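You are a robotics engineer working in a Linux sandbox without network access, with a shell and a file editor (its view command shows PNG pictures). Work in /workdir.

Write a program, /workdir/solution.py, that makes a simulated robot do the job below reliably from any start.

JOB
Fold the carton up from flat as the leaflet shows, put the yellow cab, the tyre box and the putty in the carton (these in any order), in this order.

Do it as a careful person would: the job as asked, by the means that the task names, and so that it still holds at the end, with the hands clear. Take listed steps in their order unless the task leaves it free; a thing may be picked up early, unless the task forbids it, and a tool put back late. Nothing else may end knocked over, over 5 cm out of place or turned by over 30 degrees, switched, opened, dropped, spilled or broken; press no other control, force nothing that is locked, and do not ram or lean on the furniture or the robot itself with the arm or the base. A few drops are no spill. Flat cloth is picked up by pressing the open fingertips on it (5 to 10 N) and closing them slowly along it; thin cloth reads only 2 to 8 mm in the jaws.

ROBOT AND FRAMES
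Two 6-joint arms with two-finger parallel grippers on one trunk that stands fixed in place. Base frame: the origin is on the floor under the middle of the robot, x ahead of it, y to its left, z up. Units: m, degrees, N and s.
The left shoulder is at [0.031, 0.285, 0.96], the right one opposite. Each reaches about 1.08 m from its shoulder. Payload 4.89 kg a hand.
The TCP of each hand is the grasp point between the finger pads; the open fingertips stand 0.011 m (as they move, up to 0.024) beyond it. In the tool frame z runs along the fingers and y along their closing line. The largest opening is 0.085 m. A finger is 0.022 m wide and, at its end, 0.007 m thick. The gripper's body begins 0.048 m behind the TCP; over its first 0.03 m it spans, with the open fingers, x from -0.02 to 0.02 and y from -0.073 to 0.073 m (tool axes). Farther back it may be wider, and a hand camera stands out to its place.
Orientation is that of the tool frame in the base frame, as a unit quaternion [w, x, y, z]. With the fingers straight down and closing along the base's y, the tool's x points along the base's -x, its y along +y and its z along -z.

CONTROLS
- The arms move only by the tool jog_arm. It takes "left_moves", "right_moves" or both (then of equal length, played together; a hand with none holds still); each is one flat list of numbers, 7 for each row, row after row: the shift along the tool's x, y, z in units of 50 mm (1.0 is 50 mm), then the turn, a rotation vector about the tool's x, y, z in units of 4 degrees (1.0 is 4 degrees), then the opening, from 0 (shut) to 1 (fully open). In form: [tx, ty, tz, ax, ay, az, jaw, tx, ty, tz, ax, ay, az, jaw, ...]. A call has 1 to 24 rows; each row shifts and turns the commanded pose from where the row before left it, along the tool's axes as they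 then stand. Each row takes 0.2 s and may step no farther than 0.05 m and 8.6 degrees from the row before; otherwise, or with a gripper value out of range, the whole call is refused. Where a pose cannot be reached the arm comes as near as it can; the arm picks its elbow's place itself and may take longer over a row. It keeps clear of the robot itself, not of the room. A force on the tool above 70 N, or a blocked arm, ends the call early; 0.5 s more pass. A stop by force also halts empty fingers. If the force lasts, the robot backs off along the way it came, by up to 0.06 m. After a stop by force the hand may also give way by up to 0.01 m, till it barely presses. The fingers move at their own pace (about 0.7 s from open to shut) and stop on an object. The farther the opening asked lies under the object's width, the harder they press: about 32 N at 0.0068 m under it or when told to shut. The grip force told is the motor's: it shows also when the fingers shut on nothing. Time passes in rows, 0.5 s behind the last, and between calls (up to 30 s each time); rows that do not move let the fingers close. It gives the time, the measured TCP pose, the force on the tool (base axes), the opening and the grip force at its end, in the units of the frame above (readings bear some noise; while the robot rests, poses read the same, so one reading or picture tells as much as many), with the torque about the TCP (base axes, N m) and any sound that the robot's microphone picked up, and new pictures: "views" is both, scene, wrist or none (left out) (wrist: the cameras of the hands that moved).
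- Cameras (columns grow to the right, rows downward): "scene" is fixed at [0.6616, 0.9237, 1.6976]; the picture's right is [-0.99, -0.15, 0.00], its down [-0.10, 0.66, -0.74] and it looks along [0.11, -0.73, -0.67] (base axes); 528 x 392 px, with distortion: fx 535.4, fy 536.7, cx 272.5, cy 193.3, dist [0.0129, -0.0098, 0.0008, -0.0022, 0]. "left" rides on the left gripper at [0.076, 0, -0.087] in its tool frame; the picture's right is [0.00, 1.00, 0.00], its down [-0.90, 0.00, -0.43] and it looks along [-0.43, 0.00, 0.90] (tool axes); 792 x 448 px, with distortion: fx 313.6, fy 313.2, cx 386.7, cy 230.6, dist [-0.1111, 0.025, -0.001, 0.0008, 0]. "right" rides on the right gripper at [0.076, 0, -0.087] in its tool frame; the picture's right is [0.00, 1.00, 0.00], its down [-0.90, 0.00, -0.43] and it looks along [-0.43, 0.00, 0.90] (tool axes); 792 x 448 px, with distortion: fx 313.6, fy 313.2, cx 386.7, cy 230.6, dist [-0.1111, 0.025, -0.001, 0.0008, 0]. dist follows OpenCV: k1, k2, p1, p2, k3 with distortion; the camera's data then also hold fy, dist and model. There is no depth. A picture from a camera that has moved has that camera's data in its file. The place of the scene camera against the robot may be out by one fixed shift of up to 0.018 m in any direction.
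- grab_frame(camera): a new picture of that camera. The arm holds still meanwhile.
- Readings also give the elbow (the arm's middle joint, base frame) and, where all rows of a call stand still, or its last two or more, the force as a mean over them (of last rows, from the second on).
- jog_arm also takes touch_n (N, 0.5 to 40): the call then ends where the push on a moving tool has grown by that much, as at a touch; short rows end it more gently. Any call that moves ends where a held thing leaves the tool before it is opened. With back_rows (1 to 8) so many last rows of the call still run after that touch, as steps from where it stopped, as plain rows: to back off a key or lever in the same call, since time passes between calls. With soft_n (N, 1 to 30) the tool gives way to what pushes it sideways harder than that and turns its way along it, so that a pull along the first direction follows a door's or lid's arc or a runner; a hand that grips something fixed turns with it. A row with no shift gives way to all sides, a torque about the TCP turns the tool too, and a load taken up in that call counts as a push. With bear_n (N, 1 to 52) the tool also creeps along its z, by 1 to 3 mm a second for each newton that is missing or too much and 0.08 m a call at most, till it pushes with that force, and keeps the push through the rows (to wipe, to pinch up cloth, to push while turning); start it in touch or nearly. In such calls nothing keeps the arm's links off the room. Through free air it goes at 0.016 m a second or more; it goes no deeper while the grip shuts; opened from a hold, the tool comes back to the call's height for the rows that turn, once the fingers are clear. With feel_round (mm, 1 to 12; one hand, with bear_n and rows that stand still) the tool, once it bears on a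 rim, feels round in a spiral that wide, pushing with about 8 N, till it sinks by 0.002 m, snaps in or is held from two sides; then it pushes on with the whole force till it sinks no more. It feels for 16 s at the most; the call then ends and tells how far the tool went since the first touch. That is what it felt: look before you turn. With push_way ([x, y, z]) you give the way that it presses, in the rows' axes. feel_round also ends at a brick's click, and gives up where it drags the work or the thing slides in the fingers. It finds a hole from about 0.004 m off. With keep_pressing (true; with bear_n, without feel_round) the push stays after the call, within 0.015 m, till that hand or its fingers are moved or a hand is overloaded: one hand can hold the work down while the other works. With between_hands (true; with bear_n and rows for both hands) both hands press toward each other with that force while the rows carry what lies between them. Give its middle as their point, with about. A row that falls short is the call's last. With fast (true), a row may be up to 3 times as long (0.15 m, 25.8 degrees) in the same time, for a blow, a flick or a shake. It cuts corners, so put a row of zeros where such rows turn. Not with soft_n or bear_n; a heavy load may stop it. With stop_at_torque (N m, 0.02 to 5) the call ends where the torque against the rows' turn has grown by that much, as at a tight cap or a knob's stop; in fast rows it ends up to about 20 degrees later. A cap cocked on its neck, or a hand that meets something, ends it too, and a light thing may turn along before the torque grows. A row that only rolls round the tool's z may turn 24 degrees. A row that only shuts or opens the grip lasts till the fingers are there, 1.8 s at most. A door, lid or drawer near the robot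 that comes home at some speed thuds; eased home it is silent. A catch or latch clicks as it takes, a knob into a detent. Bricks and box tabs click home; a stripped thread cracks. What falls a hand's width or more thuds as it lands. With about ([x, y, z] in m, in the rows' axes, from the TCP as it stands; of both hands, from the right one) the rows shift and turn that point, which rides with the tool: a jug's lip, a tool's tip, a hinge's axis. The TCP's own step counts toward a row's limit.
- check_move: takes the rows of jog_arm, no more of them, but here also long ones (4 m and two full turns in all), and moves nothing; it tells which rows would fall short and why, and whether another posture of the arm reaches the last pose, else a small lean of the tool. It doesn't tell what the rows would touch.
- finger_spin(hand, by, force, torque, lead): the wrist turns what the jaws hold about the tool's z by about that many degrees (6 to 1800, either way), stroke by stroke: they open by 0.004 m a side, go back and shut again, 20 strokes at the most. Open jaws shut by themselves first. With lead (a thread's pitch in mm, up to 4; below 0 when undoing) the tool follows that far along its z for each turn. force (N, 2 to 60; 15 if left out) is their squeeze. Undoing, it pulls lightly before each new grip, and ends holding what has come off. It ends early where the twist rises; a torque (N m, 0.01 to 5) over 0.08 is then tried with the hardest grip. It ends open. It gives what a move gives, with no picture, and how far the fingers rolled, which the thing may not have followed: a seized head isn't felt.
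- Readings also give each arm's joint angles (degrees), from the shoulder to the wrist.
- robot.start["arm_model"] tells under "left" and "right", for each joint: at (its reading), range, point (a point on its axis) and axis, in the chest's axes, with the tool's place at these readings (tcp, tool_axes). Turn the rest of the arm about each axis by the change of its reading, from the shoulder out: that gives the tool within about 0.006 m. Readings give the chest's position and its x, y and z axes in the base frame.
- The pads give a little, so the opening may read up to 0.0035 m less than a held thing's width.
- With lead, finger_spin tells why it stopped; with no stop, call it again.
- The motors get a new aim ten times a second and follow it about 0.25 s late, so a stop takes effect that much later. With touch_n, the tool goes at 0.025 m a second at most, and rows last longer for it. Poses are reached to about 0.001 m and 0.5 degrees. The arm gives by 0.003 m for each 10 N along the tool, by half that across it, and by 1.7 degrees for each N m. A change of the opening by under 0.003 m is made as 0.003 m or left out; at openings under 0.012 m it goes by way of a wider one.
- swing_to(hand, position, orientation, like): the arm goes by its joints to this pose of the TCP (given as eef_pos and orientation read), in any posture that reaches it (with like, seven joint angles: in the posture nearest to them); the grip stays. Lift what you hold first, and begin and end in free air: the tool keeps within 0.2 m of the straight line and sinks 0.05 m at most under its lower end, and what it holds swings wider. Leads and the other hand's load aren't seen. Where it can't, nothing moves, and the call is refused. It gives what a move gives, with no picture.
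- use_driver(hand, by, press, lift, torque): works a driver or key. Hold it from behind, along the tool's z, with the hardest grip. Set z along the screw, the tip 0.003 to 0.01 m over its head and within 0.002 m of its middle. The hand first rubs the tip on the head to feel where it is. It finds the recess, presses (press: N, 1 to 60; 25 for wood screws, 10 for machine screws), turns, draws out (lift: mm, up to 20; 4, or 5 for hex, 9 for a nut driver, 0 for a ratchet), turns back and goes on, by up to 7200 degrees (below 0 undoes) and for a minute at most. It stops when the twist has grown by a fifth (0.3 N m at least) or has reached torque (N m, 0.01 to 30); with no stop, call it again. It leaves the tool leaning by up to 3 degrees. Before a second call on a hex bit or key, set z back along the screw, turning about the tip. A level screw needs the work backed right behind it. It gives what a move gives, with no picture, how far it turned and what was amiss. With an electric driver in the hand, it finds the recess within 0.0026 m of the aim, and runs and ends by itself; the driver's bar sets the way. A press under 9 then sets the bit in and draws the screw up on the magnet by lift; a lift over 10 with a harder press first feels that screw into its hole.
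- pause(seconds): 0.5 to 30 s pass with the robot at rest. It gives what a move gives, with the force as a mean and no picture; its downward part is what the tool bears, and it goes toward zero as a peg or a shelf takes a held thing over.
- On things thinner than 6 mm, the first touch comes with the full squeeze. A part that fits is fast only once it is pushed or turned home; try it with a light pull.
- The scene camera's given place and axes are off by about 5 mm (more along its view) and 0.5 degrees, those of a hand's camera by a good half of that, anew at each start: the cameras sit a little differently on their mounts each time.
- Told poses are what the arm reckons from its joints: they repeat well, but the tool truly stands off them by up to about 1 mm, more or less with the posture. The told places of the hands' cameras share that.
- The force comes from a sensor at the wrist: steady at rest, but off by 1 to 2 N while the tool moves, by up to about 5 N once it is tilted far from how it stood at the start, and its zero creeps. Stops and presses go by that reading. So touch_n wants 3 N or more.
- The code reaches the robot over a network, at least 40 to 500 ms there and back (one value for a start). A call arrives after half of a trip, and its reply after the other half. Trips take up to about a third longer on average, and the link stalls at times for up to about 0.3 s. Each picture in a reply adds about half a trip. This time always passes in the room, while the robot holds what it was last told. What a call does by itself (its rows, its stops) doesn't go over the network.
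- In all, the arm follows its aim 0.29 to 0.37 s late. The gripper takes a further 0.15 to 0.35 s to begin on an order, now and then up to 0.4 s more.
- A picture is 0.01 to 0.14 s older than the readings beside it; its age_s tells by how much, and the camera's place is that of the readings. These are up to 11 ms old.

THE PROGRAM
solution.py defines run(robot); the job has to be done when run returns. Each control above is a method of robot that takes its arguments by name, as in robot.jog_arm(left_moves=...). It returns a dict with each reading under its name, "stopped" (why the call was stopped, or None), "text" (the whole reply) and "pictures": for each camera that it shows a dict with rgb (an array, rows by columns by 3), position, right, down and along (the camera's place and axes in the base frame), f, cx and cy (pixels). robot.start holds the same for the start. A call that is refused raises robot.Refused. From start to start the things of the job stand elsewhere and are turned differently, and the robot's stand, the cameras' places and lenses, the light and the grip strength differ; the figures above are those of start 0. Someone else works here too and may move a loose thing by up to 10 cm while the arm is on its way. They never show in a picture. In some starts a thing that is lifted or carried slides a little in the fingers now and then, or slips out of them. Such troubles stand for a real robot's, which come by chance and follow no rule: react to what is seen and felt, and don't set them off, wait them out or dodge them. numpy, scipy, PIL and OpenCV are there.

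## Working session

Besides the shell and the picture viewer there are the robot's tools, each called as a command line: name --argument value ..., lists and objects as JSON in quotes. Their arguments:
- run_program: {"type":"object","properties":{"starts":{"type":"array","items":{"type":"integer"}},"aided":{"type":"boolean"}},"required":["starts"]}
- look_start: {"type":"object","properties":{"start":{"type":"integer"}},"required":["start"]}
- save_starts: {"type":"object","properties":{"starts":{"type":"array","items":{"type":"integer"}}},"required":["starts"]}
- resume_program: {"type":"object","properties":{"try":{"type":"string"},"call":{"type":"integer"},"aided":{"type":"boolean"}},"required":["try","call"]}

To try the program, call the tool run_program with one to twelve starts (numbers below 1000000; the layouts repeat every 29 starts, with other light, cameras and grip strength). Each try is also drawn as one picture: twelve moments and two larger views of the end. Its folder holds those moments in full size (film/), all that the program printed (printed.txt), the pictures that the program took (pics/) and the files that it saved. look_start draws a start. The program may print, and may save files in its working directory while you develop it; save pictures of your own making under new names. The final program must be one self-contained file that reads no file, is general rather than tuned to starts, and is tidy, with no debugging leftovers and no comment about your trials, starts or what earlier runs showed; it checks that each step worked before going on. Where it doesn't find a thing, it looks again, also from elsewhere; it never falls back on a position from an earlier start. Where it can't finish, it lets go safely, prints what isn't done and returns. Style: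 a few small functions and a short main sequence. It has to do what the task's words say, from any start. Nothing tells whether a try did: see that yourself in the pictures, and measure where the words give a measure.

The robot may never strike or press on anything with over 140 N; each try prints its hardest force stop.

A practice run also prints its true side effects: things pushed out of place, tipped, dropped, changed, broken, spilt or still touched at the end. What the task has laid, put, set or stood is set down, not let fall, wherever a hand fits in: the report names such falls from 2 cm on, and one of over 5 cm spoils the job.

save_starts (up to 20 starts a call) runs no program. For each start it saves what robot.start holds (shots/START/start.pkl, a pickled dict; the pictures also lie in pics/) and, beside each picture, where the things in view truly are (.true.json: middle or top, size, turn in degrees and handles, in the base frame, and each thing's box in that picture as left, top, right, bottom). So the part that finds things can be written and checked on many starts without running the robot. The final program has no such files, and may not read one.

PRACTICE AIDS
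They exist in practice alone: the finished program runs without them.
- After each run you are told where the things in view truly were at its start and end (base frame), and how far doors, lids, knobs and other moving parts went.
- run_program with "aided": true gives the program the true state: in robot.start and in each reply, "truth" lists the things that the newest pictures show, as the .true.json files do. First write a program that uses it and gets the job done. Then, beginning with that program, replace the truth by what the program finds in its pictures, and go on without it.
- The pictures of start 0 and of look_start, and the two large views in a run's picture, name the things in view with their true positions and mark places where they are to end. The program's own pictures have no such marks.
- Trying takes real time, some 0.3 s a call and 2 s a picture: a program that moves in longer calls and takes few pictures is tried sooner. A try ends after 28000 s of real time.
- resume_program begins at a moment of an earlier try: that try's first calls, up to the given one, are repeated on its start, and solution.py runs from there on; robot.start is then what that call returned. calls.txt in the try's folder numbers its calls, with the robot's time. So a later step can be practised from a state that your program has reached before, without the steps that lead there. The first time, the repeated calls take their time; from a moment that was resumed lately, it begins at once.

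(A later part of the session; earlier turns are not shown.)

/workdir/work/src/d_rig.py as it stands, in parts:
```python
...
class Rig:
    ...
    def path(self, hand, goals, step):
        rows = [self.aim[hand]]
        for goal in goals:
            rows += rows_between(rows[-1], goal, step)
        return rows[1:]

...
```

```bash
cd /workdir; d=$(ls -d runs/048_* | while read x; do [ -d $x ] && echo $x; done | head -1); echo $d; head -c 1500 $d/calls.txt; echo ...; tail -n 70 $d/calls.txt | cut -c1-220; grep -n "^def \|^class " solution.py | tail -50
```

```text
runs/048_start1031
1 2.1 s jog_arm
2 3.7 s jog_arm
3 3.8 s grab_frame
4 7.8 s jog_arm
5 7.9 s grab_frame
6 10.9 s jog_arm
7 11.0 s grab_frame
8 14.1 s jog_arm
9 14.2 s grab_frame
10 17.3 s jog_arm
11 20.8 s jog_arm
12 21.8 s jog_arm
13 21.9 s grab_frame
14 24.9 s jog_arm
15 24.9 s grab_frame
16 28.0 s jog_arm
17 28.1 s grab_frame
18 33.0 s jog_arm
19 33.1 s grab_frame
20 35.5 s jog_arm
21 35.6 s grab_frame
22 37.8 s jog_arm
23 37.9 s grab_frame
24 39.5 s jog_arm
25 39.6 s grab_frame
26 41.9 s jog_arm
27 42.0 s grab_frame
28 43.7 s jog_arm
29 43.8 s grab_frame
30 46.3 s jog_arm
31 46.4 s grab_frame
32 48.0 s jog_arm
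33 48.1 s grab_frame
34 50.8 s jog_arm
35 50.9 s grab_frame
36 53.3 s jog_arm
37 55.6 s jog_arm
38 59.4 s jog_arm
39 60.9 s jog_arm
40 62.0 s jog_arm
41 63.9 s jog_arm
42 64.9 s jog_arm
43 65.0 s grab_frame
44 68.0 s jog_arm
45 70.3 s jog_arm
46 72.1 s jog_arm
47 73.6 s jog_arm
48 74.7 s jog_arm
49 76.5 s jog_arm
50 77.4 s jog_arm
51 77.5 s grab_frame
52 81.5 s jog_arm
53 83.8 s jog_arm
54 87.3 s jog_arm
55 88.8 s jog_arm
56 94.3 s jog_arm
57 97.5 s jog_arm
58 99.0 s jog_arm
59 100.2 s jog_arm
60 102.6 s jog_arm
61 106.2 s jog_arm
62 107.1 s jog_arm
63 107.2 s grab_frame
64 109.8 s jog_arm
65 112.2 s jog_arm
66 116.0 s jog_arm
67 117.6 s jog_arm
68 123.1 s jog_arm
69 128.2 s jog_arm
70 130.6 s jog_arm
71 131.7 s jog_arm
72 133.3 s jog_arm
73 134.4 s jog_arm
74 137.9 s jog_arm
75 138.8 s jog_arm
76 139.8 s jog_arm
77 139.8 s grab_frame
78 141.9 s jog_arm
79 144.2 s jog_arm
80 148.1 s ...
213 456.8 s jog_arm
214 458.2 s jog_arm
215 459.4 s jog_arm
216 462.9 s jog_arm
217 463.0 s grab_frame
218 464.6 s jog_arm
219 464.7 s grab_frame
220 467.2 s jog_arm
221 467.3 s grab_frame
222 468.9 s jog_arm
223 469.0 s grab_frame
224 471.0 s jog_arm
225 474.5 s jog_arm
226 476.7 s jog_arm
227 478.0 s jog_arm
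228 481.0 s jog_arm
229 481.9 s jog_arm
230 487.5 s jog_arm
231 488.6 s jog_arm
232 490.4 s jog_arm
233 491.9 s jog_arm
234 493.1 s jog_arm
235 494.6 s jog_arm
236 494.7 s grab_frame
237 497.1 s jog_arm
238 497.2 s grab_frame
239 498.9 s jog_arm
240 499.0 s grab_frame
241 500.8 s jog_arm
242 504.4 s jog_arm
243 507.0 s jog_arm
244 508.3 s jog_arm
245 512.3 s jog_arm
246 518.0 s jog_arm
247 519.7 s jog_arm
248 521.3 s jog_arm
249 522.2 s jog_arm
250 525.8 s jog_arm
251 525.9 s grab_frame
252 528.9 s jog_arm
253 529.0 s grab_frame
254 531.0 s jog_arm
255 531.1 s grab_frame
256 533.0 s jog_arm
257 536.5 s jog_arm
258 538.9 s jog_arm
259 540.2 s jog_arm
260 541.8 s jog_arm
261 543.5 s jog_arm
262 545.0 s jog_arm
263 546.0 s jog_arm
264 548.1 s jog_arm
265 548.2 s grab_frame
266 550.9 s jog_arm
267 550.9 s grab_frame
268 553.2 s jog_arm
269 553.3 s grab_frame
270 555.2 s jog_arm
271 558.7 s jog_arm
272 561.1 s jog_arm
273 562.4 s jog_arm
274 565.8 s jog_arm
275 571.5 s jog_arm
276 573.3 s jog_arm
277 574.8 s jog_arm
278 575.9 s jog_arm
279 579.5 s jog_arm
280 579.5 s grab_frame
281 582.0 s jog_arm
282 582.9 s jog_arm
540:def fold_place(edge):
549:def press(rig, goals, force, **options):
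562:def let_go(rig, *hands):
568:def aside(hand, carton):
572:def look_over(rig, hand, carton, flat_ends):
590:def on_floor(hand, carton, opening):
594:def slide(rig, carton, target, flat_ends):
608:def bring(rig, hand, carton, target, flat_ends, least=-4, most=11):
623:def behind_flap(hinge, outward, length, angle, tilt, depth):
633:def against(carton, point, normal, axes):
638:def reach_under(rig, carton, goal):
644:def crease_far_wall(rig, carton):
658:def fold_wall(rig, carton, outward, angle_now):
678:def fold_ear(rig, hand, carton, outward, wall):
694:def end_face(side, angle, bend, reach):
701:def lift_end(rig, hand, carton):
719:def raise_end(rig, hand, carton):
735:def draw_walls_in(rig, hand, carton):
747:def tuck_end(rig, hand, carton):
763:def lock_end(rig, hand, carton, flat_ends, clicks):
776:def fold_walls(rig, carton, target):
788:def fold_ears(rig, hand, carton, target):
803:def fold_end(rig, hand, carton, target, flat_ends):
819:def fold_carton(rig, carton, target):
834:class Bench:
867:def apart(one, other):
871:def gap(points, things):
882:def footprint(thing):
888:def hand_fits(goal, obstacles):
899:def best_grasp(bench, name):
918:def look_round(rig, bench, names):
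930:def locate(rig, bench, name):
946:def take(rig, grasp):
958:def lower(rig, goal):
968:def release(rig):
975:def carry(rig, bench, name, grasp, frames):
989:def grip_frame(tcp):
994:def set_at(bench, name, grasp, frame):
1000:def free_place(bench, name, grasp):
1016:def slots(bench, name, grasp):
1028:def move_aside(rig, bench, name, grasp):
1039:def clear_the_way(rig, bench):
1051:def inside(bench, thing):
1055:def pack(rig, bench, name):
1066:def pack_goods(rig, bench):
1083:def find_blank(rig):
1094:def calibrate(rig, hand, blank):
1107:def survey(rig):
1120:def withdraw(rig):
1131:def run(robot):
```

```bash
cd /workdir; sed -n 826,1144p solution.py
```

```text
# ---------------------------------------------------------------- packing

Grasp = namedtuple("Grasp", "goal width free packable")
SLOTS = {"tyre box": (15.5, 0), "yellow cab": (-53.5, 90), "putty": (69, 90)}  # Y and turn of the hand in the carton


class Bench:
    """What is known of the table and of what lies on it."""

    def __init__(self, views, blank):
        self.edge, self.carton, self.things = find_edge(views, blank), blank, {}
        self.fold_place = fold_place(self.edge)
        spots = [self.fold_place @ place(45, y) for y in range(0, -400, -10)]
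        self.pack_place = next(spot for spot in spots if spare_reach("right", tips_at(spot, [0, 69, 120])) > 25)
        self.folded, self.right_edge = False, 0.0

    def notice(self, view, sought=None):
        for name in GOODS:
            new, old = find_thing(view, name, self.edge), self.things.get(name)
            if new and (name == sought or not old or new.doubt < old.doubt or (new.doubt < 4 and apart(new, old) > 25)):
                self.things[name] = new
            elif name == sought:
                self.things.pop(name, None)

    def obstacles(self, name):
        walls = [Thing(self.carton @ place(side * x, side * y), np.array([length, width, 66]))
                 for x, y, length, width in ((66.5, 0, 3, 219), (0, 105, 136, 10)) for side in (1, -1)]
        return [thing for other, thing in self.things.items() if other != name] + walls * self.folded

    def work_zone(self):
        """The ground that the carton and the hands need."""
        if self.folded:
            return [Thing(self.carton, np.array([220, 300, 60]))]
        frames = between(self.carton, self.fold_place, np.linspace(0, 1, 12))
        return ([Thing(frame, np.array(size)) for frame in frames for size in ([260, 332, 60], [134, 477, 60])]
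                + [Thing(self.fold_place @ place(0, -240), np.array([80, 80, 60])),
                   Thing(self.pack_place, np.array([150, 235, 60]))])


def apart(one, other):
    return norm((one.frame - other.frame)[:2, 3])


def gap(points, things):
    """The least distance from these points to any of these things."""
    least = np.inf
    for thing in things:
        local = np.abs(apply(inv(thing.frame), points) - [0, 0, thing.size[2] / 2])
        if thing.round:
            local[:, :2] = norm(local[:, :2], axis=1)[:, None] * [1, 0]
        least = min(least, norm(np.maximum(local - thing.size / 2, 0), axis=1).min())
    return least


def footprint(thing):
    ticks = np.linspace(-0.5, 0.5, 19)
    points = grid(ticks * thing.size[0], ticks * thing.size[1], 10.0).reshape(-1, 3)
    return apply(thing.frame, points[norm(points[:, :2], axis=1) <= thing.size[0] / 2] if thing.round else points)


def hand_fits(goal, obstacles):
    """Whether the hand and its camera keep clear of the table and of these things."""
    half, points = goal.opening / 2, []
    for back in range(0, 130, 6):
        x = np.interp(back, [34, 45, 75, 82], [11, 20, 20, 38])
        y = np.interp(back, [0, 12, 28, 46, 80], [half + 7, half + 12, half + 16, half + 33, 73])
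        points += product(np.linspace(-x, x, 5), np.linspace(-y, y, 25), [tip_length(goal.opening) - back])
    points = apply(goal.tcp, points + list(product((55, 75, 96), (-25, 0, 25), (-78, -110))))
    return points[:, 2].min() > 4 and gap(points, obstacles) > 3


def best_grasp(bench, name):
    """The right hand's best way to take a thing: free of its neighbours, near upright, across its narrow side."""
    thing, options = bench.things[name], []
    depth = max(thing.size[2] - 26, 13 if name == "tyre box" else 17)
    for yaw in range(0, 360, 15 if thing.round else 90):
        frame, wide = thing.frame @ place(0, 0, yaw), yaw % 180 == 90 and not thing.round
        width, roll = thing.size[int(not wide)], abs(wrapped(yaw_of(frame) - bearing("right", frame[:3, 3])))
        goals = {tilt: tips_at(frame, [0, 0, depth], hand_axes(-tilt), width) for tilt in range(0, 58, 3)}
        tilts = [tilt for tilt in goals if min(spare_reach("right", backed(goals[tilt], d)) for d in (0, 130)) > 8]
        for tilt, room in product(tilts[:1] if roll < 100 else (), (20, 10)):
            goal = Goal(goals[tilt].tcp, min(OPEN, width + room))
            free = hand_fits(goal, bench.obstacles(name))
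            cost = 1000 * (not free) + 2 * tilt + 40 * wide - room + roll / 10
            options.append((cost, Grasp(goal, width, free, free and not wide and tilt <= 12)))
    if not options:
        raise Stuck(f"the {name} is out of reach")
    return min(options, key=lambda option: option[0])[1]


def look_round(rig, bench, names):
    """Look over the table, from more places while one of these things is missing; returns the views."""
    views = []
    for x, y in ((860, -200), (700, -200), (620, -30), (800, 0), (620, -380), (800, -380)):
        rig.travel({"right": handy("right", [x, y, 300], 0)}, over=200)
        views.append(rig.look("right"))
        bench.notice(views[-1])
        if len(views) > 1 and all(name in bench.things for name in names):
            return views
    raise Stuck("not in sight: " + ", ".join(name for name in names if name not in bench.things))


def locate(rig, bench, name):
    """Look at a thing along the fingers' way to it till two looks agree; returns the grasp."""
    looks = []
    for back in (130, 95, 120, 85, 130, 100, 140, 90, 115):
        if name not in bench.things:
            look_round(rig, bench, [name])
        rig.travel({"right": lifted(backed(best_grasp(bench, name).goal._replace(opening=OPEN), back), 90)}, over=100)
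        bench.notice(rig.look("right"), name)
        thing = bench.things.get(name)
        if thing:
            if any(apart(thing, other) < 5 and np.all(thing.size == other.size) for other in looks):
                return best_grasp(bench, name)
            looks = [other for other in looks if other.doubt < 4] + [thing]
    raise Stuck(f"the {name} is not to be made out")


def take(rig, grasp):
    """Close the fingers on a thing, firmly but not with all their force, and lift it."""
    rig.move("right", [backed(grasp.goal, 55)] * 3, step=20)
    rig.move("right", [grasp.goal], step=4, touch_n=6)
    for opening in grasp.width - np.array([6, 10, 16]):
        rig.move("right", [grasp.goal._replace(opening=opening)] * 4)
        if rig.grips("right") and rig.opening("right") > opening + 3:
            rig.carrying = True
            return rig.move("right", [backed(rig.aim["right"], 40)], step=15)
    raise Stuck("the fingers close on nothing")


def lower(rig, goal):
    """Lower what the hand holds till it touches; whether that was down at the goal."""
    goal = goal._replace(opening=rig.aim["right"].opening)
    rig.travel({"right": shifted(goal, [0, 0, 80])}, over=apply(goal.tcp, [0, 0, tip_length(goal.opening)])[2] + 80)
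    rig.play({"right": [shifted(goal, [0, 0, z]) for z in [*range(75, 15, -5), *np.arange(15, -6, -1.5)]]}, touch_n=4)
    if not rig.grips("right"):
        raise Stuck("the thing has slipped from the fingers")
    return rig.tcp("right")[2, 3] - goal.tcp[2, 3] < 22


def release(rig):
    rig.carrying = False
    rig.move("right", [rig.aim["right"]._replace(opening=min(OPEN, rig.opening("right") + 9))] * 3)
    rig.move("right", [shifted(rig.aim["right"], [0, 0, 40])], step=12)
    rig.rise("right", 100)


def carry(rig, bench, name, grasp, frames):
    """Take a thing to the first of these frames at which it goes down, else back; whether it got there."""
    thing, to_grip, arrived = bench.things[name], inv(grip_frame(grasp.goal.tcp)), False
    with suppress(Stuck):
        take(rig, grasp)
        arrived = any(lower(rig, Goal(frame @ to_grip @ grasp.goal.tcp, 0)) for frame in frames)
    if rig.carrying and rig.grips("right") and not arrived:
        with suppress(Stuck):
            lower(rig, grasp.goal)
    bench.things[name] = thing._replace(frame=grip_frame(rig.tcp("right")) @ to_grip @ thing.frame)
    release(rig)
    return arrived


def grip_frame(tcp):
    """The frame on the table under the fingertips, with its Y along their closing line."""
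    return place(*apply(tcp, [0, 0, 21])[:2], np.degrees(np.arctan2(-tcp[0, 1], tcp[1, 1])))


def set_at(bench, name, grasp, frame):
    """The ground that a thing would take up at a frame, and the goal at which the hand would let go of it."""
    thing, shift = bench.things[name], frame @ inv(grip_frame(grasp.goal.tcp))
    return footprint(thing._replace(frame=shift @ thing.frame)), Goal(shift @ grasp.goal.tcp, grasp.width + 10)


def free_place(bench, name, grasp):
    """A frame near the arm, out of the work zone and away from the other things, to set a thing down at."""
    obstacles, zone, options = bench.obstacles(name), bench.work_zone(), []
    for x, y in product(range(60, 261, 20), np.arange(bench.right_edge + 60, 0, 20)):
        spot = apply(bench.edge, [x, y, 0])
        frame = place(*spot[:2], bearing("right", spot))
        ground, goal = set_at(bench, name, grasp, frame)
        if spare_reach("right", tips_at(frame, [0, 0, 130])) > 20 and gap(ground, zone) > 15:
            cost = norm((frame - bench.things[name].frame)[:2, 3]) / 10 - min(gap(ground, obstacles), 70)
            options.append((cost, frame, goal._replace(opening=grasp.goal.opening)))
    for _, frame, goal in sorted(options, key=lambda option: option[0]):
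        if hand_fits(goal, obstacles):
            return frame
    raise Stuck(f"there is no room to set the {name} down")


def slots(bench, name, grasp):
    """Free frames on the carton's floor to set a thing down at, from its own slot outward."""
    (own_y, own_yaw), obstacles = SLOTS[name], bench.obstacles(name)
    offsets = product(range(-35, 36, 7), range(-147, 148, 7), (0, 90))
    for x, y, yaw in sorted(offsets, key=lambda offset: np.abs(offset) @ [2, 1, 0.3]):
        frame = pose([0, 0, 3]) @ bench.carton @ place(x, own_y + y, abs(own_yaw - yaw))
        ground, goal = set_at(bench, name, grasp, frame)
        within = np.all(np.abs(apply(inv(bench.carton), ground)[:, :2]) < [64, 99])
        if within and gap(ground, obstacles) > 0.5 and hand_fits(goal, obstacles):
            yield frame


def move_aside(rig, bench, name, grasp):
    """Set a thing down at a free place or, where the fingers have no room to take it, its nearest neighbour."""
    if not grasp.free:
        thing = bench.things[name]
        name = min(set(bench.things) - {name}, key=lambda other: apart(bench.things[other], thing), default=name)
        grasp = locate(rig, bench, name)
    if not grasp.free:
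        raise Stuck(f"there is no room for the fingers round the {name}")
    carry(rig, bench, name, grasp, [free_place(bench, name, grasp)])


def clear_the_way(rig, bench):
    """Move what lies in the work zone, or too far off to be packed from there."""
    for name in sorted(GOODS, key=lambda name: norm(bench.things[name].frame[:2, 3])):
        for _ in range(5):
            grasp = locate(rig, bench, name)
            if grasp.packable and gap(footprint(bench.things[name]), bench.work_zone()) > 8:
                break
            move_aside(rig, bench, name, grasp)
        else:
            raise Stuck(f"the {name} cannot be moved out of the way")


def inside(bench, thing):
    return bool(thing) and bool(np.all(np.abs((inv(bench.carton) @ thing.frame)[:2, 3]) < [55, 88]))


def pack(rig, bench, name):
    """One try at setting a thing down in the carton; whether it is to stay as it lies now."""
    grasp = locate(rig, bench, name)
    if grasp.packable:
        return carry(rig, bench, name, grasp, islice(slots(bench, name, grasp), 4))
    if not grasp.free and inside(bench, bench.things[name]):
        return True
    move_aside(rig, bench, name, grasp)
    return False


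def pack_goods(rig, bench):
    """Pack the goods till one look shows them all in the carton."""
    tries = {name: [] for name in GOODS}
    while True:
        bench.carton, view = look_over(rig, "right", bench.carton, ())
        missing = [name for name in GOODS
                   if tries[name][-1:] != [True] or not inside(bench, find_thing(view, name, bench.edge))]
        hopeful = [name for name in missing if len(tries[name]) < 6]
        if not missing:
            return
        if not hopeful:
            raise Stuck("not in the carton: " + ", ".join(missing))
        tries[hopeful[0]].append(pack(rig, bench, hopeful[0]))


# ---------------------------------------------------------------- the job

def find_blank(rig):
    for x, y in ((700, 250), (800, 150), (700, 50)):
        rig.travel({"left": handy("left", [x, y, 300], 0)})
        view = rig.look("left")
        blank = search(view, BLANK, place(800, 150), 300, np.arange(-90, 90, 2))
        blank, share, _ = fit_frame([view], BLANK, blank, calibrate=True)
        if share > 0.55:
            return blank
    raise Stuck("the flat carton is not in sight")


def calibrate(rig, hand, blank):
    """Learn how a hand's camera really sits, from three looks at the flat carton; returns its place and the views."""
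    views, point = [], blank[:3, 3] + [0, -60 * (hand == "right"), 210]
    for roll in (-70, 0, 70):
        rig.travel({hand: handy(hand, point, bearing(hand, point) + roll)}, over=210)
        views.append(rig.look(hand))
    blank = search(views[1], BLANK, blank, 130, np.arange(-40, 41, 2))
    blank, share, rig.trim[hand] = fit_frame(views, BLANK, blank, (12, 6, 3), calibrate=True)
    if share < 0.4:
        raise Stuck("the flat carton is not to be made out")
    return blank, views


def survey(rig):
    """Find the carton, the table's edges and the goods."""
    rig.travel({"right": handy("right", [650, -300, 300], 0)})
    blank, left_views = calibrate(rig, "left", find_blank(rig))
    rig.travel({"left": handy("left", [620, 440, 300], 0)})
    blank, right_views = calibrate(rig, "right", blank)
    bench = Bench(left_views + right_views, blank)
    views = look_round(rig, bench, GOODS)
    known = min((inv(bench.edge) @ thing.frame)[1, 3] for thing in bench.things.values())
    bench.right_edge = find_right_edge(views, bench.edge, known)
    return bench


def withdraw(rig):
    """Set down what is held, and draw both hands back along their fingers and up."""
    rig.sync(*SIDE)
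    if rig.carrying and rig.grips("right"):
        rig.play({"right": [shifted(rig.aim["right"], [0, 0, -rig.tips("right")[2]])]}, step=3, touch_n=4)
        release(rig)
    rig.carrying = False
    rig.play({hand: [backed(rig.aim[hand], 40)] for hand in SIDE}, step=8)
    rig.play({hand: [lifted(rig.aim[hand], 150)] for hand in SIDE})


def run(robot):
    rig, left_to_do = Rig(robot), "folding the carton and packing it"
    try:
        bench = survey(rig)
        clear_the_way(rig, bench)
        bench.carton = fold_carton(rig, bench.carton, bench.fold_place)
        bench.folded, left_to_do = True, "packing the carton"
        bench.carton, _ = bring(rig, "right", bench.carton, bench.pack_place, (), -30, 30)
        pack_goods(rig, bench)
        print("The carton is folded, and the cab, the tyre box and the putty are in it.")
    except (Stuck, robot.Refused) as trouble:
        print(f"Not done: {left_to_do} ({trouble}).")
    with suppress(Stuck, robot.Refused):
        withdraw(rig)
```

```bash
cd /workdir; ls runs/048_start1031/pics | head -20; ls runs/048_start1031/pics | wc -l; cat runs/048_start1031/pics/$(ls runs/048_start1031/pics | grep json | tail -1); echo; python3 - <<'E'
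import glob
for d in sorted(glob.glob('runs/04[678]_*')):
    s=''.join({'jog_arm':'j','grab_frame':'G'}.get(l.split()[3],'?') for l in open(d+'/calls.txt') if len(l.split())>3)
    import re
    runs=[len(x) for x in s.split('G')]
    print(d[-4:], runs[-34:])
E
```

```text
000_left.json
000_left.png
000_right.json
000_right.png
000_scene.json
000_scene.png
003_left.json
003_left.png
006_left.json
006_left.png
008_left.json
008_left.png
011_left.json
011_left.png
016_right.json
016_right.png
018_right.json
018_right.png
021_right.json
021_right.png
94
{"position": [0.6632, 0.0139, 0.9861], "right": [-0.0222, 0.9844, 0.1745], "down": [0.9046, -0.0546, 0.4229], "along": [0.4258, 0.1673, -0.8892], "f": 313.6, "cx": 386.7, "cy": 230.6, "fy": 313.2, "dist": [-0.1111, 0.025, -0.001, 0.0008, 0], "model": "radial", "age_s": 0.044}
1012 [1, 1, 1, 1, 1, 1, 7, 1, 7, 12, 12, 11, 1, 18, 1, 17, 1, 30, 7, 7, 28, 7, 7, 1, 1, 1, 10, 1, 1, 10, 1, 1, 11, 2]
1013 [8, 7, 7, 12, 12, 11, 1, 17, 7, 1, 7, 17, 1, 30, 7, 28, 7, 7, 7, 1, 1, 1, 11, 1, 1, 9, 1, 1, 1, 11, 1, 1, 11, 2]
1014 [1, 1, 1, 10, 1, 1, 1, 1, 8, 7, 12, 12, 11, 1, 17, 1, 17, 1, 30, 7, 27, 7, 7, 1, 1, 1, 11, 1, 1, 10, 1, 1, 10, 2]
1015 [1, 10, 1, 1, 8, 7, 7, 11, 13, 12, 1, 17, 1, 17, 1, 32, 7, 29, 7, 7, 1, 1, 1, 9, 1, 1, 10, 1, 1, 12, 2, 1, 11, 2]
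1016 [1, 1, 1, 1, 1, 1, 1, 8, 7, 7, 11, 12, 11, 1, 17, 1, 17, 1, 30, 7, 28, 7, 7, 1, 1, 1, 11, 1, 1, 10, 1, 1, 11, 2]
1017 [11, 1, 1, 7, 7, 7, 11, 12, 11, 1, 17, 7, 1, 17, 1, 31, 7, 28, 7, 7, 1, 1, 1, 10, 1, 1, 9, 1, 1, 11, 1, 1, 11, 2]
1018 [1, 1, 1, 1, 8, 7, 7, 13, 12, 11, 1, 17, 1, 18, 1, 31, 7, 28, 7, 7, 1, 1, 1, 11, 1, 1, 6, 2, 1, 10, 1, 1, 11, 2]
1019 [1, 1, 1, 1, 7, 7, 11, 7, 12, 12, 1, 17, 1, 7, 17, 1, 30, 7, 28, 7, 7, 7, 1, 1, 2, 2, 10, 1, 1, 11, 1, 1, 10, 2]
1020 [1, 1, 1, 1, 1, 1, 1, 8, 7, 11, 12, 11, 1, 17, 1, 17, 1, 31, 7, 28, 7, 7, 1, 1, 1, 11, 1, 1, 1, 10, 1, 1, 11, 2]
1021 [1, 1, 7, 7, 7, 11, 12, 11, 1, 17, 1, 18, 7, 1, 33, 7, 7, 27, 7, 7, 1, 1, 1, 10, 1, 1, 8, 1, 1, 10, 1, 1, 11, 2]
1022 [1, 1, 7, 7, 7, 11, 13, 11, 1, 18, 7, 1, 7, 17, 1, 30, 7, 27, 7, 7, 1, 1, 1, 9, 1, 1, 10, 1, 1, 11, 1, 1, 10, 2]
1023 [1, 1, 1, 1, 7, 7, 7, 11, 12, 11, 1, 17, 1, 17, 1, 30, 7, 28, 7, 7, 1, 1, 1, 11, 1, 1, 10, 1, 1, 10, 1, 1, 10, 2]
1024 [1, 1, 1, 1, 1, 1, 1, 2, 8, 7, 11, 12, 11, 1, 17, 1, 17, 1, 30, 7, 28, 7, 8, 1, 1, 1, 10, 1, 2, 12, 1, 1, 10, 2]
1025 [1, 10, 2, 1, 1, 1, 7, 11, 12, 11, 1, 17, 1, 17, 1, 30, 7, 27, 7, 7, 1, 1, 1, 10, 1, 2, 12, 1, 1, 11, 1, 1, 11, 2]
1026 [1, 1, 1, 1, 1, 7, 7, 11, 12, 11, 1, 17, 1, 17, 1, 31, 7, 28, 7, 7, 1, 1, 1, 8, 1, 1, 11, 1, 1, 10, 1, 1, 10, 2]
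1027 [1, 1, 1, 1, 1, 8, 7, 7, 12, 12, 7, 11, 1, 17, 2, 7, 17, 1, 31, 7, 27, 7, 7, 1, 1, 1, 10, 1, 1, 10, 1, 1, 11, 2]
1028 [1, 1, 1, 10, 1, 1, 8, 7, 12, 12, 11, 1, 18, 7, 2, 7, 17, 1, 30, 7, 27, 7, 7, 1, 1, 1, 11, 1, 1, 10, 1, 1, 11, 2]
1029 [1, 1, 1, 1, 10, 1, 1, 7, 7, 7, 11, 13, 12, 1, 17, 1, 17, 1, 31, 7, 28, 7, 7, 1, 1, 1, 10, 1, 1, 10, 1, 1, 10, 2]
1030 [1, 1, 1, 1, 1, 7, 7, 11, 12, 11, 1, 17, 1, 17, 1, 31, 7, 7, 7, 27, 7, 7, 7, 1, 1, 1, 10, 1, 1, 10, 1, 1, 11, 2]
1031 [1, 1, 1, 1, 1, 7, 7, 11, 13, 11, 1, 17, 1, 17, 1, 31, 7, 29, 7, 7, 1, 1, 1, 12, 1, 1, 10, 1, 1, 9, 1, 1, 10, 2]
1032 [1, 1, 1, 1, 1, 1, 7, 7, 7, 11, 12, 11, 1, 18, 7, 1, 17, 1, 31, 7, 28, 7, 7, 1, 1, 1, 10, 1, 1, 10, 1, 1, 11, 2]
1033 [1, 1, 1, 1, 1, 1, 1, 8, 7, 7, 11, 12, 11, 1, 17, 1, 17, 1, 31, 7, 28, 7, 7, 1, 1, 1, 10, 1, 2, 11, 1, 1, 10, 2]
1034 [1, 1, 1, 1, 7, 7, 7, 11, 12, 11, 1, 17, 1, 17, 1, 30, 7, 29, 7, 7, 1, 1, 1, 9, 1, 1, 10, 1, 1, 11, 1, 1, 11, 2]
1035 [1, 1, 1, 1, 1, 1, 1, 8, 7, 7, 11, 12, 11, 1, 17, 1, 18, 1, 31, 7, 27, 7, 7, 1, 1, 1, 10, 2, 1, 10, 1, 1, 12, 2]
1036 [1, 1, 1, 1, 10, 1, 1, 7, 7, 7, 11, 12, 12, 1, 17, 1, 18, 1, 30, 7, 29, 7, 8, 1, 1, 1, 10, 1, 1, 11, 1, 1, 10, 2]
1037 [1, 1, 1, 10, 1, 2, 7, 7, 7, 11, 13, 11, 1, 17, 1, 7, 17, 1, 30, 7, 27, 7, 7, 1, 1, 1, 11, 1, 1, 10, 1, 1, 10, 2]
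1038 [1, 1, 1, 1, 1, 11, 1, 1, 7, 7, 11, 12, 11, 1, 17, 1, 17, 1, 30, 7, 28, 7, 7, 1, 1, 1, 12, 2, 1, 11, 1, 1, 12, 2]
1039 [10, 1, 1, 1, 1, 8, 7, 7, 12, 13, 12, 1, 18, 1, 7, 18, 1, 30, 7, 27, 7, 7, 7, 1, 1, 1, 10, 1, 1, 10, 1, 1, 11, 2]
1040 [1, 1, 1, 1, 1, 1, 7, 7, 7, 11, 1, 12, 11, 1, 17, 1, 17, 1, 30, 7, 27, 7, 7, 1, 1, 1, 10, 1, 1, 10, 1, 1, 11, 2]
```

```bash
cd /workdir; cat > work/pack_sheet.py <<'E'
import sys, glob, os, re
from PIL import Image, ImageDraw
def blocks(d):
    s=''.join({'jog_arm':'j','grab_frame':'G'}.get(l.split()[3],'?') for l in open(d+'/calls.txt') if len(l.split())>3)
    return [len(x) for x in s.split('G')]
def sheet(starts,out,cols=None):
    rows=[]
    for st in starts:
        d=glob.glob(f'runs/04[678]_start{st}')[0]
        b=blocks(d)
        pics=sorted(p for p in glob.glob(d+'/pics/*.png') if not os.path.basename(p).startswith('000'))
        assert len(pics)==len(b)-1,(len(pics),len(b))
        last=max(i for i,n in enumerate(b) if n>=25)
        i=last+1
        while b[i] in (7,8) : i+=1
        sel=list(range(i,len(pics)))
        rows.append((st,[(pics[k],b[k+1]) for k in sel]))
    W,H=396,224
    cols=cols or 5
    n=sum((len(r)+cols-1)//cols for _,r in rows)
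    im=Image.new('RGB',(W*cols,H*n)); y=0
    for st,r in rows:
        for k,(p,nb) in enumerate(r):
            t=Image.open(p).convert('RGB').resize((W,H)); ImageDraw.Draw(t).text((4,4),f'{st} {os.path.basename(p)} then {nb} moves',fill=(255,0,0))
            im.paste(t,((k%cols)*W,(y+k//cols)*H))
        y+=(len(r)+cols-1)//cols
    im.save(out)
sheet([int(a) for a in sys.argv[2:]],sys.argv[1])
E
python3 work/pack_sheet.py work/pack_1031.png 1031; python3 work/pack_sheet.py work/pack_1034.png 1034
```

```text
(no output)
```

View /workdir/work/pack_1031.png

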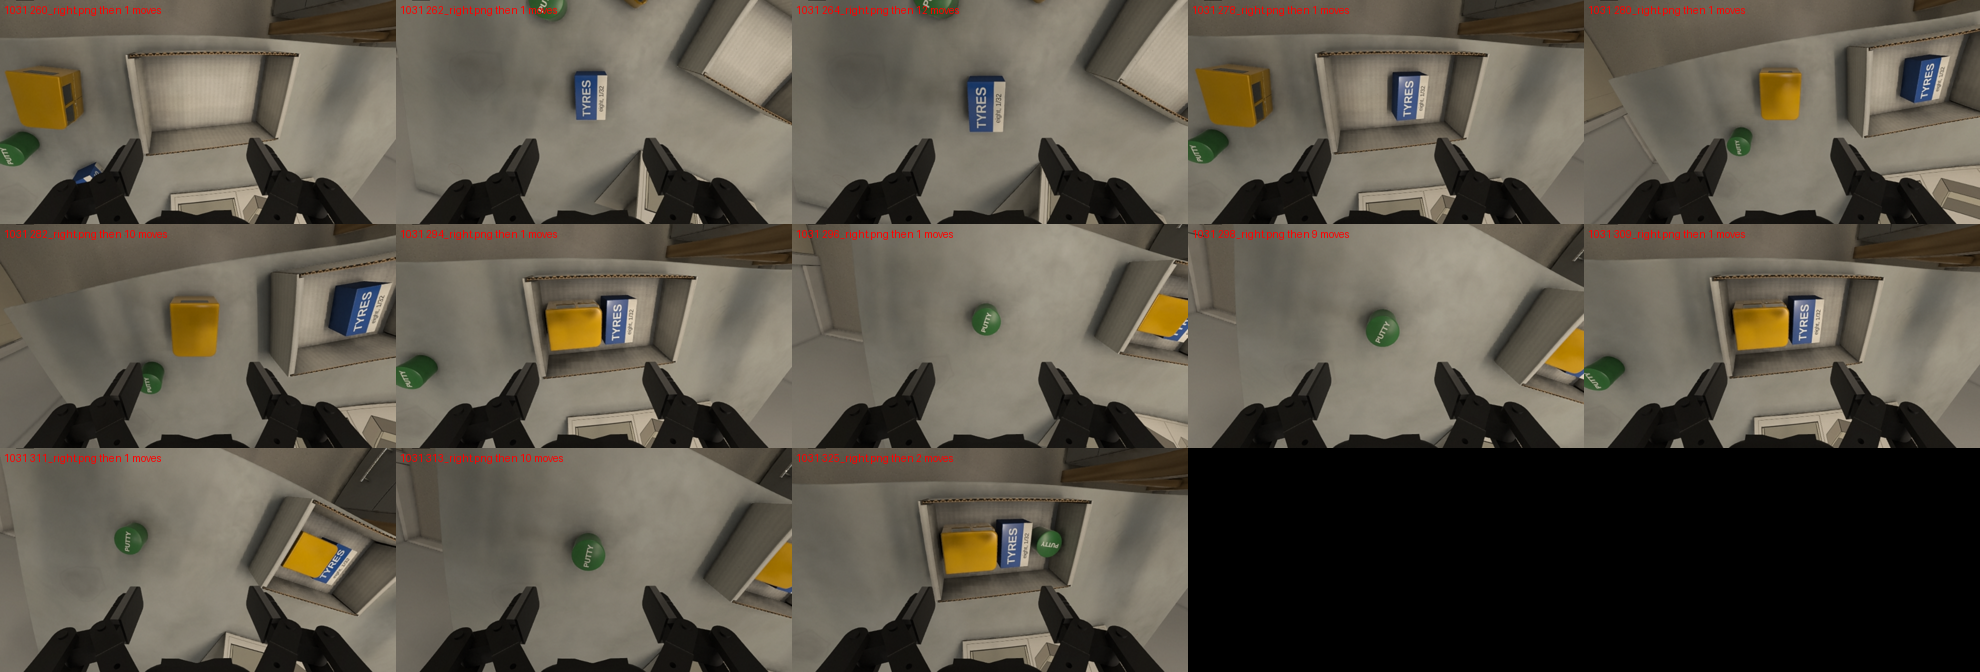

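View /workdir/work/pack_1034.png

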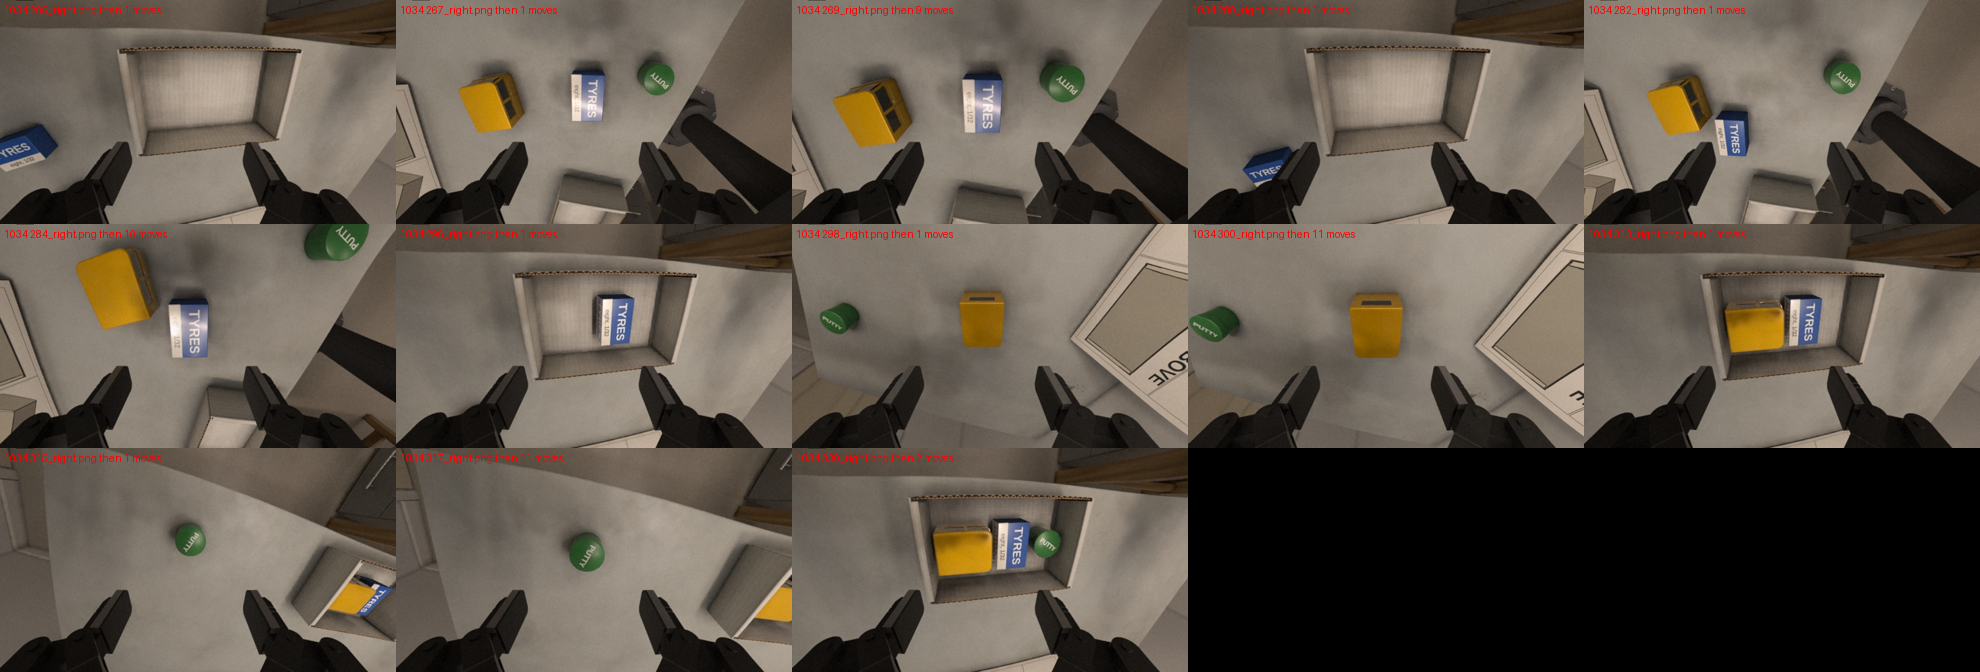

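```bash
cd /workdir; python3 - <<'E'
import glob, os
from PIL import Image, ImageDraw
rows=[]
for d in sorted(glob.glob('runs/04[678]_*')):
    L=[l.split() for l in open(d+'/calls.txt') if len(l.split())>3]
    blocks=[[]]; t0=0
    for l in L:
        t=float(l[1])
        if l[3]=='grab_frame': blocks.append([])
        else: blocks[-1].append(round(t-t0,1))
        t0=t
    b=[len(x) for x in blocks]
    pics=sorted(p for p in glob.glob(d+'/pics/*.png') if not os.path.basename(p).startswith('000'))
    last=max(i for i,n in enumerate(b) if n>=25)
    i=last+1
    while b[i] in (7,8): i+=1
    passes=[k for k in range(i,len(b)) if b[k]>=5]
    # passes before the folding
    first=min(k for k,n in enumerate(b) if n>=15)
    early=[blocks[k] for k in range(first) if b[k]>=5]
    st=d[-4:]
    if len(passes)>3:
        print(st)
        for k in passes: print('   ',blocks[k])
        rows.append((st,[pics[i]]+[pics[k] for k in passes]))
W,H=396,224
im=Image.new('RGB',(W*5,H*len(rows)))
for y,(st,r) in enumerate(rows):
    for x,p in enumerate(r[:5]):
        t=Image.open(p).convert('RGB').resize((W,H)); ImageDraw.Draw(t).text((4,4),f'{st} {os.path.basename(p)}',fill=(255,0,0)); im.paste(t,(x*W,y*H))
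im.resize((W*4,int(H*len(rows)*0.8))).save('work/pack_extra.png')
print(len(rows))
E
echo; echo "passes before folding, last ten:"; python3 - <<'E'
import glob
for d in sorted(glob.glob('/workdir/runs/048_*')):
    L=[l.split() for l in open(d+'/calls.txt') if len(l.split())>3]
    blocks=[[]]; t0=0
    for l in L:
        t=float(l[1])
        if l[3]=='grab_frame': blocks.append([])
        else: blocks[-1].append(round(t-t0,1))
        t0=t
    b=[len(x) for x in blocks]
    first=min(k for k,n in enumerate(b) if n>=15)
    print(d[-4:], b[:first])
    for k in range(first-4):
        if b[k]>=5 and b[k]!=7 and b[k+1]<=3: print('     ',blocks[k])
E
```

```text
1013
    [2.0, 3.6, 2.3, 1.5, 3.1, 5.6, 1.4, 1.8, 1.7, 1.2, 1.7]
    [2.0, 3.7, 2.2, 2.0, 2.1, 1.9, 1.6, 1.1, 2.9]
    [2.4, 3.7, 2.3, 1.4, 3.6, 5.8, 1.3, 1.8, 1.7, 1.2, 3.6]
    [2.0, 3.7, 2.3, 1.4, 3.9, 1.1, 5.9, 1.8, 1.7, 1.1, 3.7]
1015
    [2.2, 3.6, 2.3, 1.8, 2.0, 1.8, 1.7, 1.2, 3.3]
    [2.1, 3.6, 2.9, 1.5, 3.8, 5.9, 1.8, 1.7, 1.3, 1.6]
    [1.9, 3.7, 2.1, 1.4, 5.6, 1.2, 1.1, 5.9, 1.8, 1.6, 1.0, 3.7]
    [2.2, 3.6, 2.9, 1.4, 3.8, 5.7, 1.3, 1.8, 1.7, 1.0, 3.7]
1017
    [2.2, 3.5, 2.0, 1.4, 3.2, 5.6, 1.8, 1.6, 1.2, 1.5]
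    [1.9, 3.7, 2.2, 1.8, 1.8, 1.7, 1.6, 1.0, 2.5]
    [2.0, 3.7, 2.1, 1.4, 3.0, 5.6, 1.2, 1.8, 1.6, 1.0, 3.5]
    [2.0, 3.5, 2.2, 1.4, 4.0, 5.6, 1.3, 1.8, 1.6, 0.9, 3.6]
1018
    [1.8, 3.6, 2.0, 1.3, 3.6, 1.1, 5.8, 1.8, 1.6, 1.2, 1.6]
    [2.0, 3.1, 1.6, 1.6, 0.9, 3.2]
    [1.9, 3.6, 2.7, 1.4, 3.8, 5.6, 1.8, 1.5, 1.0, 3.6]
    [2.2, 3.6, 2.4, 1.3, 3.4, 5.6, 1.4, 2.1, 1.6, 1.0, 3.6]
1021
    [1.9, 3.6, 2.6, 1.4, 3.8, 5.8, 1.7, 1.6, 1.2, 2.5]
    [2.9, 3.7, 2.2, 1.3, 1.3, 1.6, 1.0, 3.7]
    [1.9, 3.6, 2.1, 1.4, 2.6, 5.8, 1.8, 1.6, 1.0, 3.6]
    [2.0, 3.6, 2.0, 1.3, 3.8, 5.5, 1.4, 1.5, 1.6, 1.0, 3.6]
1022
    [1.8, 3.5, 1.9, 1.8, 1.9, 1.7, 1.4, 1.1, 2.2]
    [2.1, 3.4, 2.5, 1.2, 2.5, 5.6, 1.7, 1.5, 1.0, 1.6]
    [2.0, 3.4, 1.9, 1.2, 4.5, 5.5, 1.2, 1.7, 1.5, 0.8, 3.5]
    [2.1, 3.4, 2.3, 1.3, 3.0, 5.7, 1.6, 1.5, 0.9, 3.4]
1023
    [2.2, 3.7, 2.2, 1.4, 2.9, 5.6, 1.4, 1.8, 1.7, 1.2, 1.6]
    [2.1, 3.6, 2.3, 1.8, 1.8, 2.1, 1.6, 1.0, 3.2, 1.1]
    [2.2, 3.6, 2.2, 1.4, 5.3, 6.0, 2.0, 1.6, 1.1, 3.6]
    [2.2, 3.6, 2.3, 1.4, 3.4, 5.9, 1.9, 1.6, 1.0, 3.7]
1025
    [4.4, 4.0, 2.3, 1.7, 3.9, 6.1, 2.1, 1.9, 1.6, 2.5]
    [6.5, 1.3, 3.9, 2.5, 1.8, 4.3, 5.9, 1.6, 2.2, 1.9, 1.5, 1.9]
    [2.6, 3.9, 2.4, 1.7, 5.9, 5.9, 1.6, 2.1, 1.9, 1.4, 3.9]
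    [2.3, 3.9, 2.6, 1.7, 3.7, 6.0, 1.4, 2.2, 1.9, 1.3, 4.0]
1026
    [2.2, 3.7, 2.1, 1.8, 1.9, 1.7, 1.1, 2.6]
    [2.0, 3.7, 2.3, 1.5, 3.1, 1.0, 5.9, 1.9, 1.7, 1.2, 2.6]
    [2.3, 3.6, 2.1, 1.5, 3.9, 5.9, 1.9, 1.6, 1.1, 3.7]
    [2.3, 3.7, 2.5, 1.5, 3.8, 5.9, 1.9, 1.7, 1.0, 3.7]
1031
    [2.0, 3.5, 2.2, 1.3, 3.0, 0.9, 5.6, 1.1, 1.8, 1.5, 1.2, 1.5]
    [1.8, 3.6, 2.6, 1.3, 4.0, 5.7, 1.7, 1.6, 0.9, 3.6]
    [1.9, 3.5, 2.4, 1.3, 1.6, 1.7, 1.5, 1.0, 2.1]
    [1.9, 3.5, 2.4, 1.3, 3.4, 5.7, 1.8, 1.5, 1.1, 3.6]
1034
    [2.1, 3.5, 2.0, 1.5, 1.9, 1.6, 1.5, 1.2, 3.9]
    [1.9, 3.6, 2.1, 1.4, 3.9, 5.8, 1.5, 1.6, 1.1, 1.6]
    [1.8, 3.6, 1.9, 1.4, 5.5, 5.5, 1.3, 1.7, 1.5, 1.0, 3.5]
    [1.9, 3.5, 2.2, 1.3, 3.6, 0.9, 6.0, 1.8, 1.5, 1.0, 3.5]
11

passes before folding, last ten:
1031 [2, 1, 1, 1, 3, 1, 1, 1, 1, 1, 1, 1, 1, 1, 1, 1, 7, 7, 11, 13, 11, 1]
1032 [2, 1, 1, 1, 2, 1, 1, 1, 1, 1, 1, 1, 1, 1, 1, 1, 7, 7, 7, 11, 12, 11, 1]
1033 [2, 1, 1, 1, 3, 1, 1, 1, 1, 1, 1, 1, 1, 1, 1, 1, 8, 7, 7, 11, 12, 11, 1]
1034 [2, 1, 1, 1, 2, 1, 1, 1, 1, 1, 1, 1, 1, 1, 1, 1, 7, 7, 7, 11, 12, 11, 1]
1035 [2, 1, 1, 1, 2, 1, 1, 1, 1, 1, 1, 1, 1, 1, 1, 1, 8, 7, 7, 11, 12, 11, 1]
1036 [2, 1, 1, 1, 3, 1, 1, 2, 1, 1, 1, 1, 1, 1, 1, 10, 1, 1, 7, 7, 7, 11, 12, 12, 1]
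      [2.2, 3.6, 2.2, 1.4, 2.3, 5.9, 1.9, 1.7, 1.2, 2.1]
1037 [2, 1, 1, 1, 2, 1, 1, 1, 1, 1, 1, 10, 1, 1, 1, 10, 1, 1, 1, 10, 1, 2, 7, 7, 7, 11, 13, 11, 1]
      [2.2, 3.7, 3.0, 1.5, 1.7, 5.9, 1.9, 1.7, 1.3, 2.4]
      [2.3, 3.7, 2.3, 1.5, 2.5, 5.9, 2.1, 1.7, 1.1, 1.9]
      [2.2, 3.7, 2.3, 1.5, 2.7, 6.0, 2.1, 1.7, 1.3, 2.1]
1038 [2, 1, 1, 1, 2, 1, 1, 1, 1, 1, 1, 1, 1, 1, 1, 11, 1, 1, 7, 7, 11, 12, 11, 1]
      [2.1, 3.6, 2.9, 1.6, 2.6, 5.6, 1.4, 1.8, 1.6, 1.2, 2.2]
1039 [2, 1, 1, 1, 3, 1, 1, 1, 1, 1, 1, 1, 1, 10, 1, 1, 1, 1, 8, 7, 7, 12, 13, 12, 1]
      [2.2, 3.7, 2.7, 1.5, 2.1, 6.1, 1.9, 1.8, 1.3, 1.8]
1040 [2, 1, 1, 1, 2, 1, 1, 1, 1, 1, 1, 10, 1, 1, 1, 1, 1, 1, 7, 7, 7, 11, 1, 12, 11, 1]
      [2.1, 3.5, 2.3, 1.4, 2.1, 5.6, 1.7, 1.5, 1.1, 1.6]
      [3.9, 2.3, 3.4, 1.5, 5.5, 3.1, 1.5, 1.2, 2.4, 3.5, 0.9]
```

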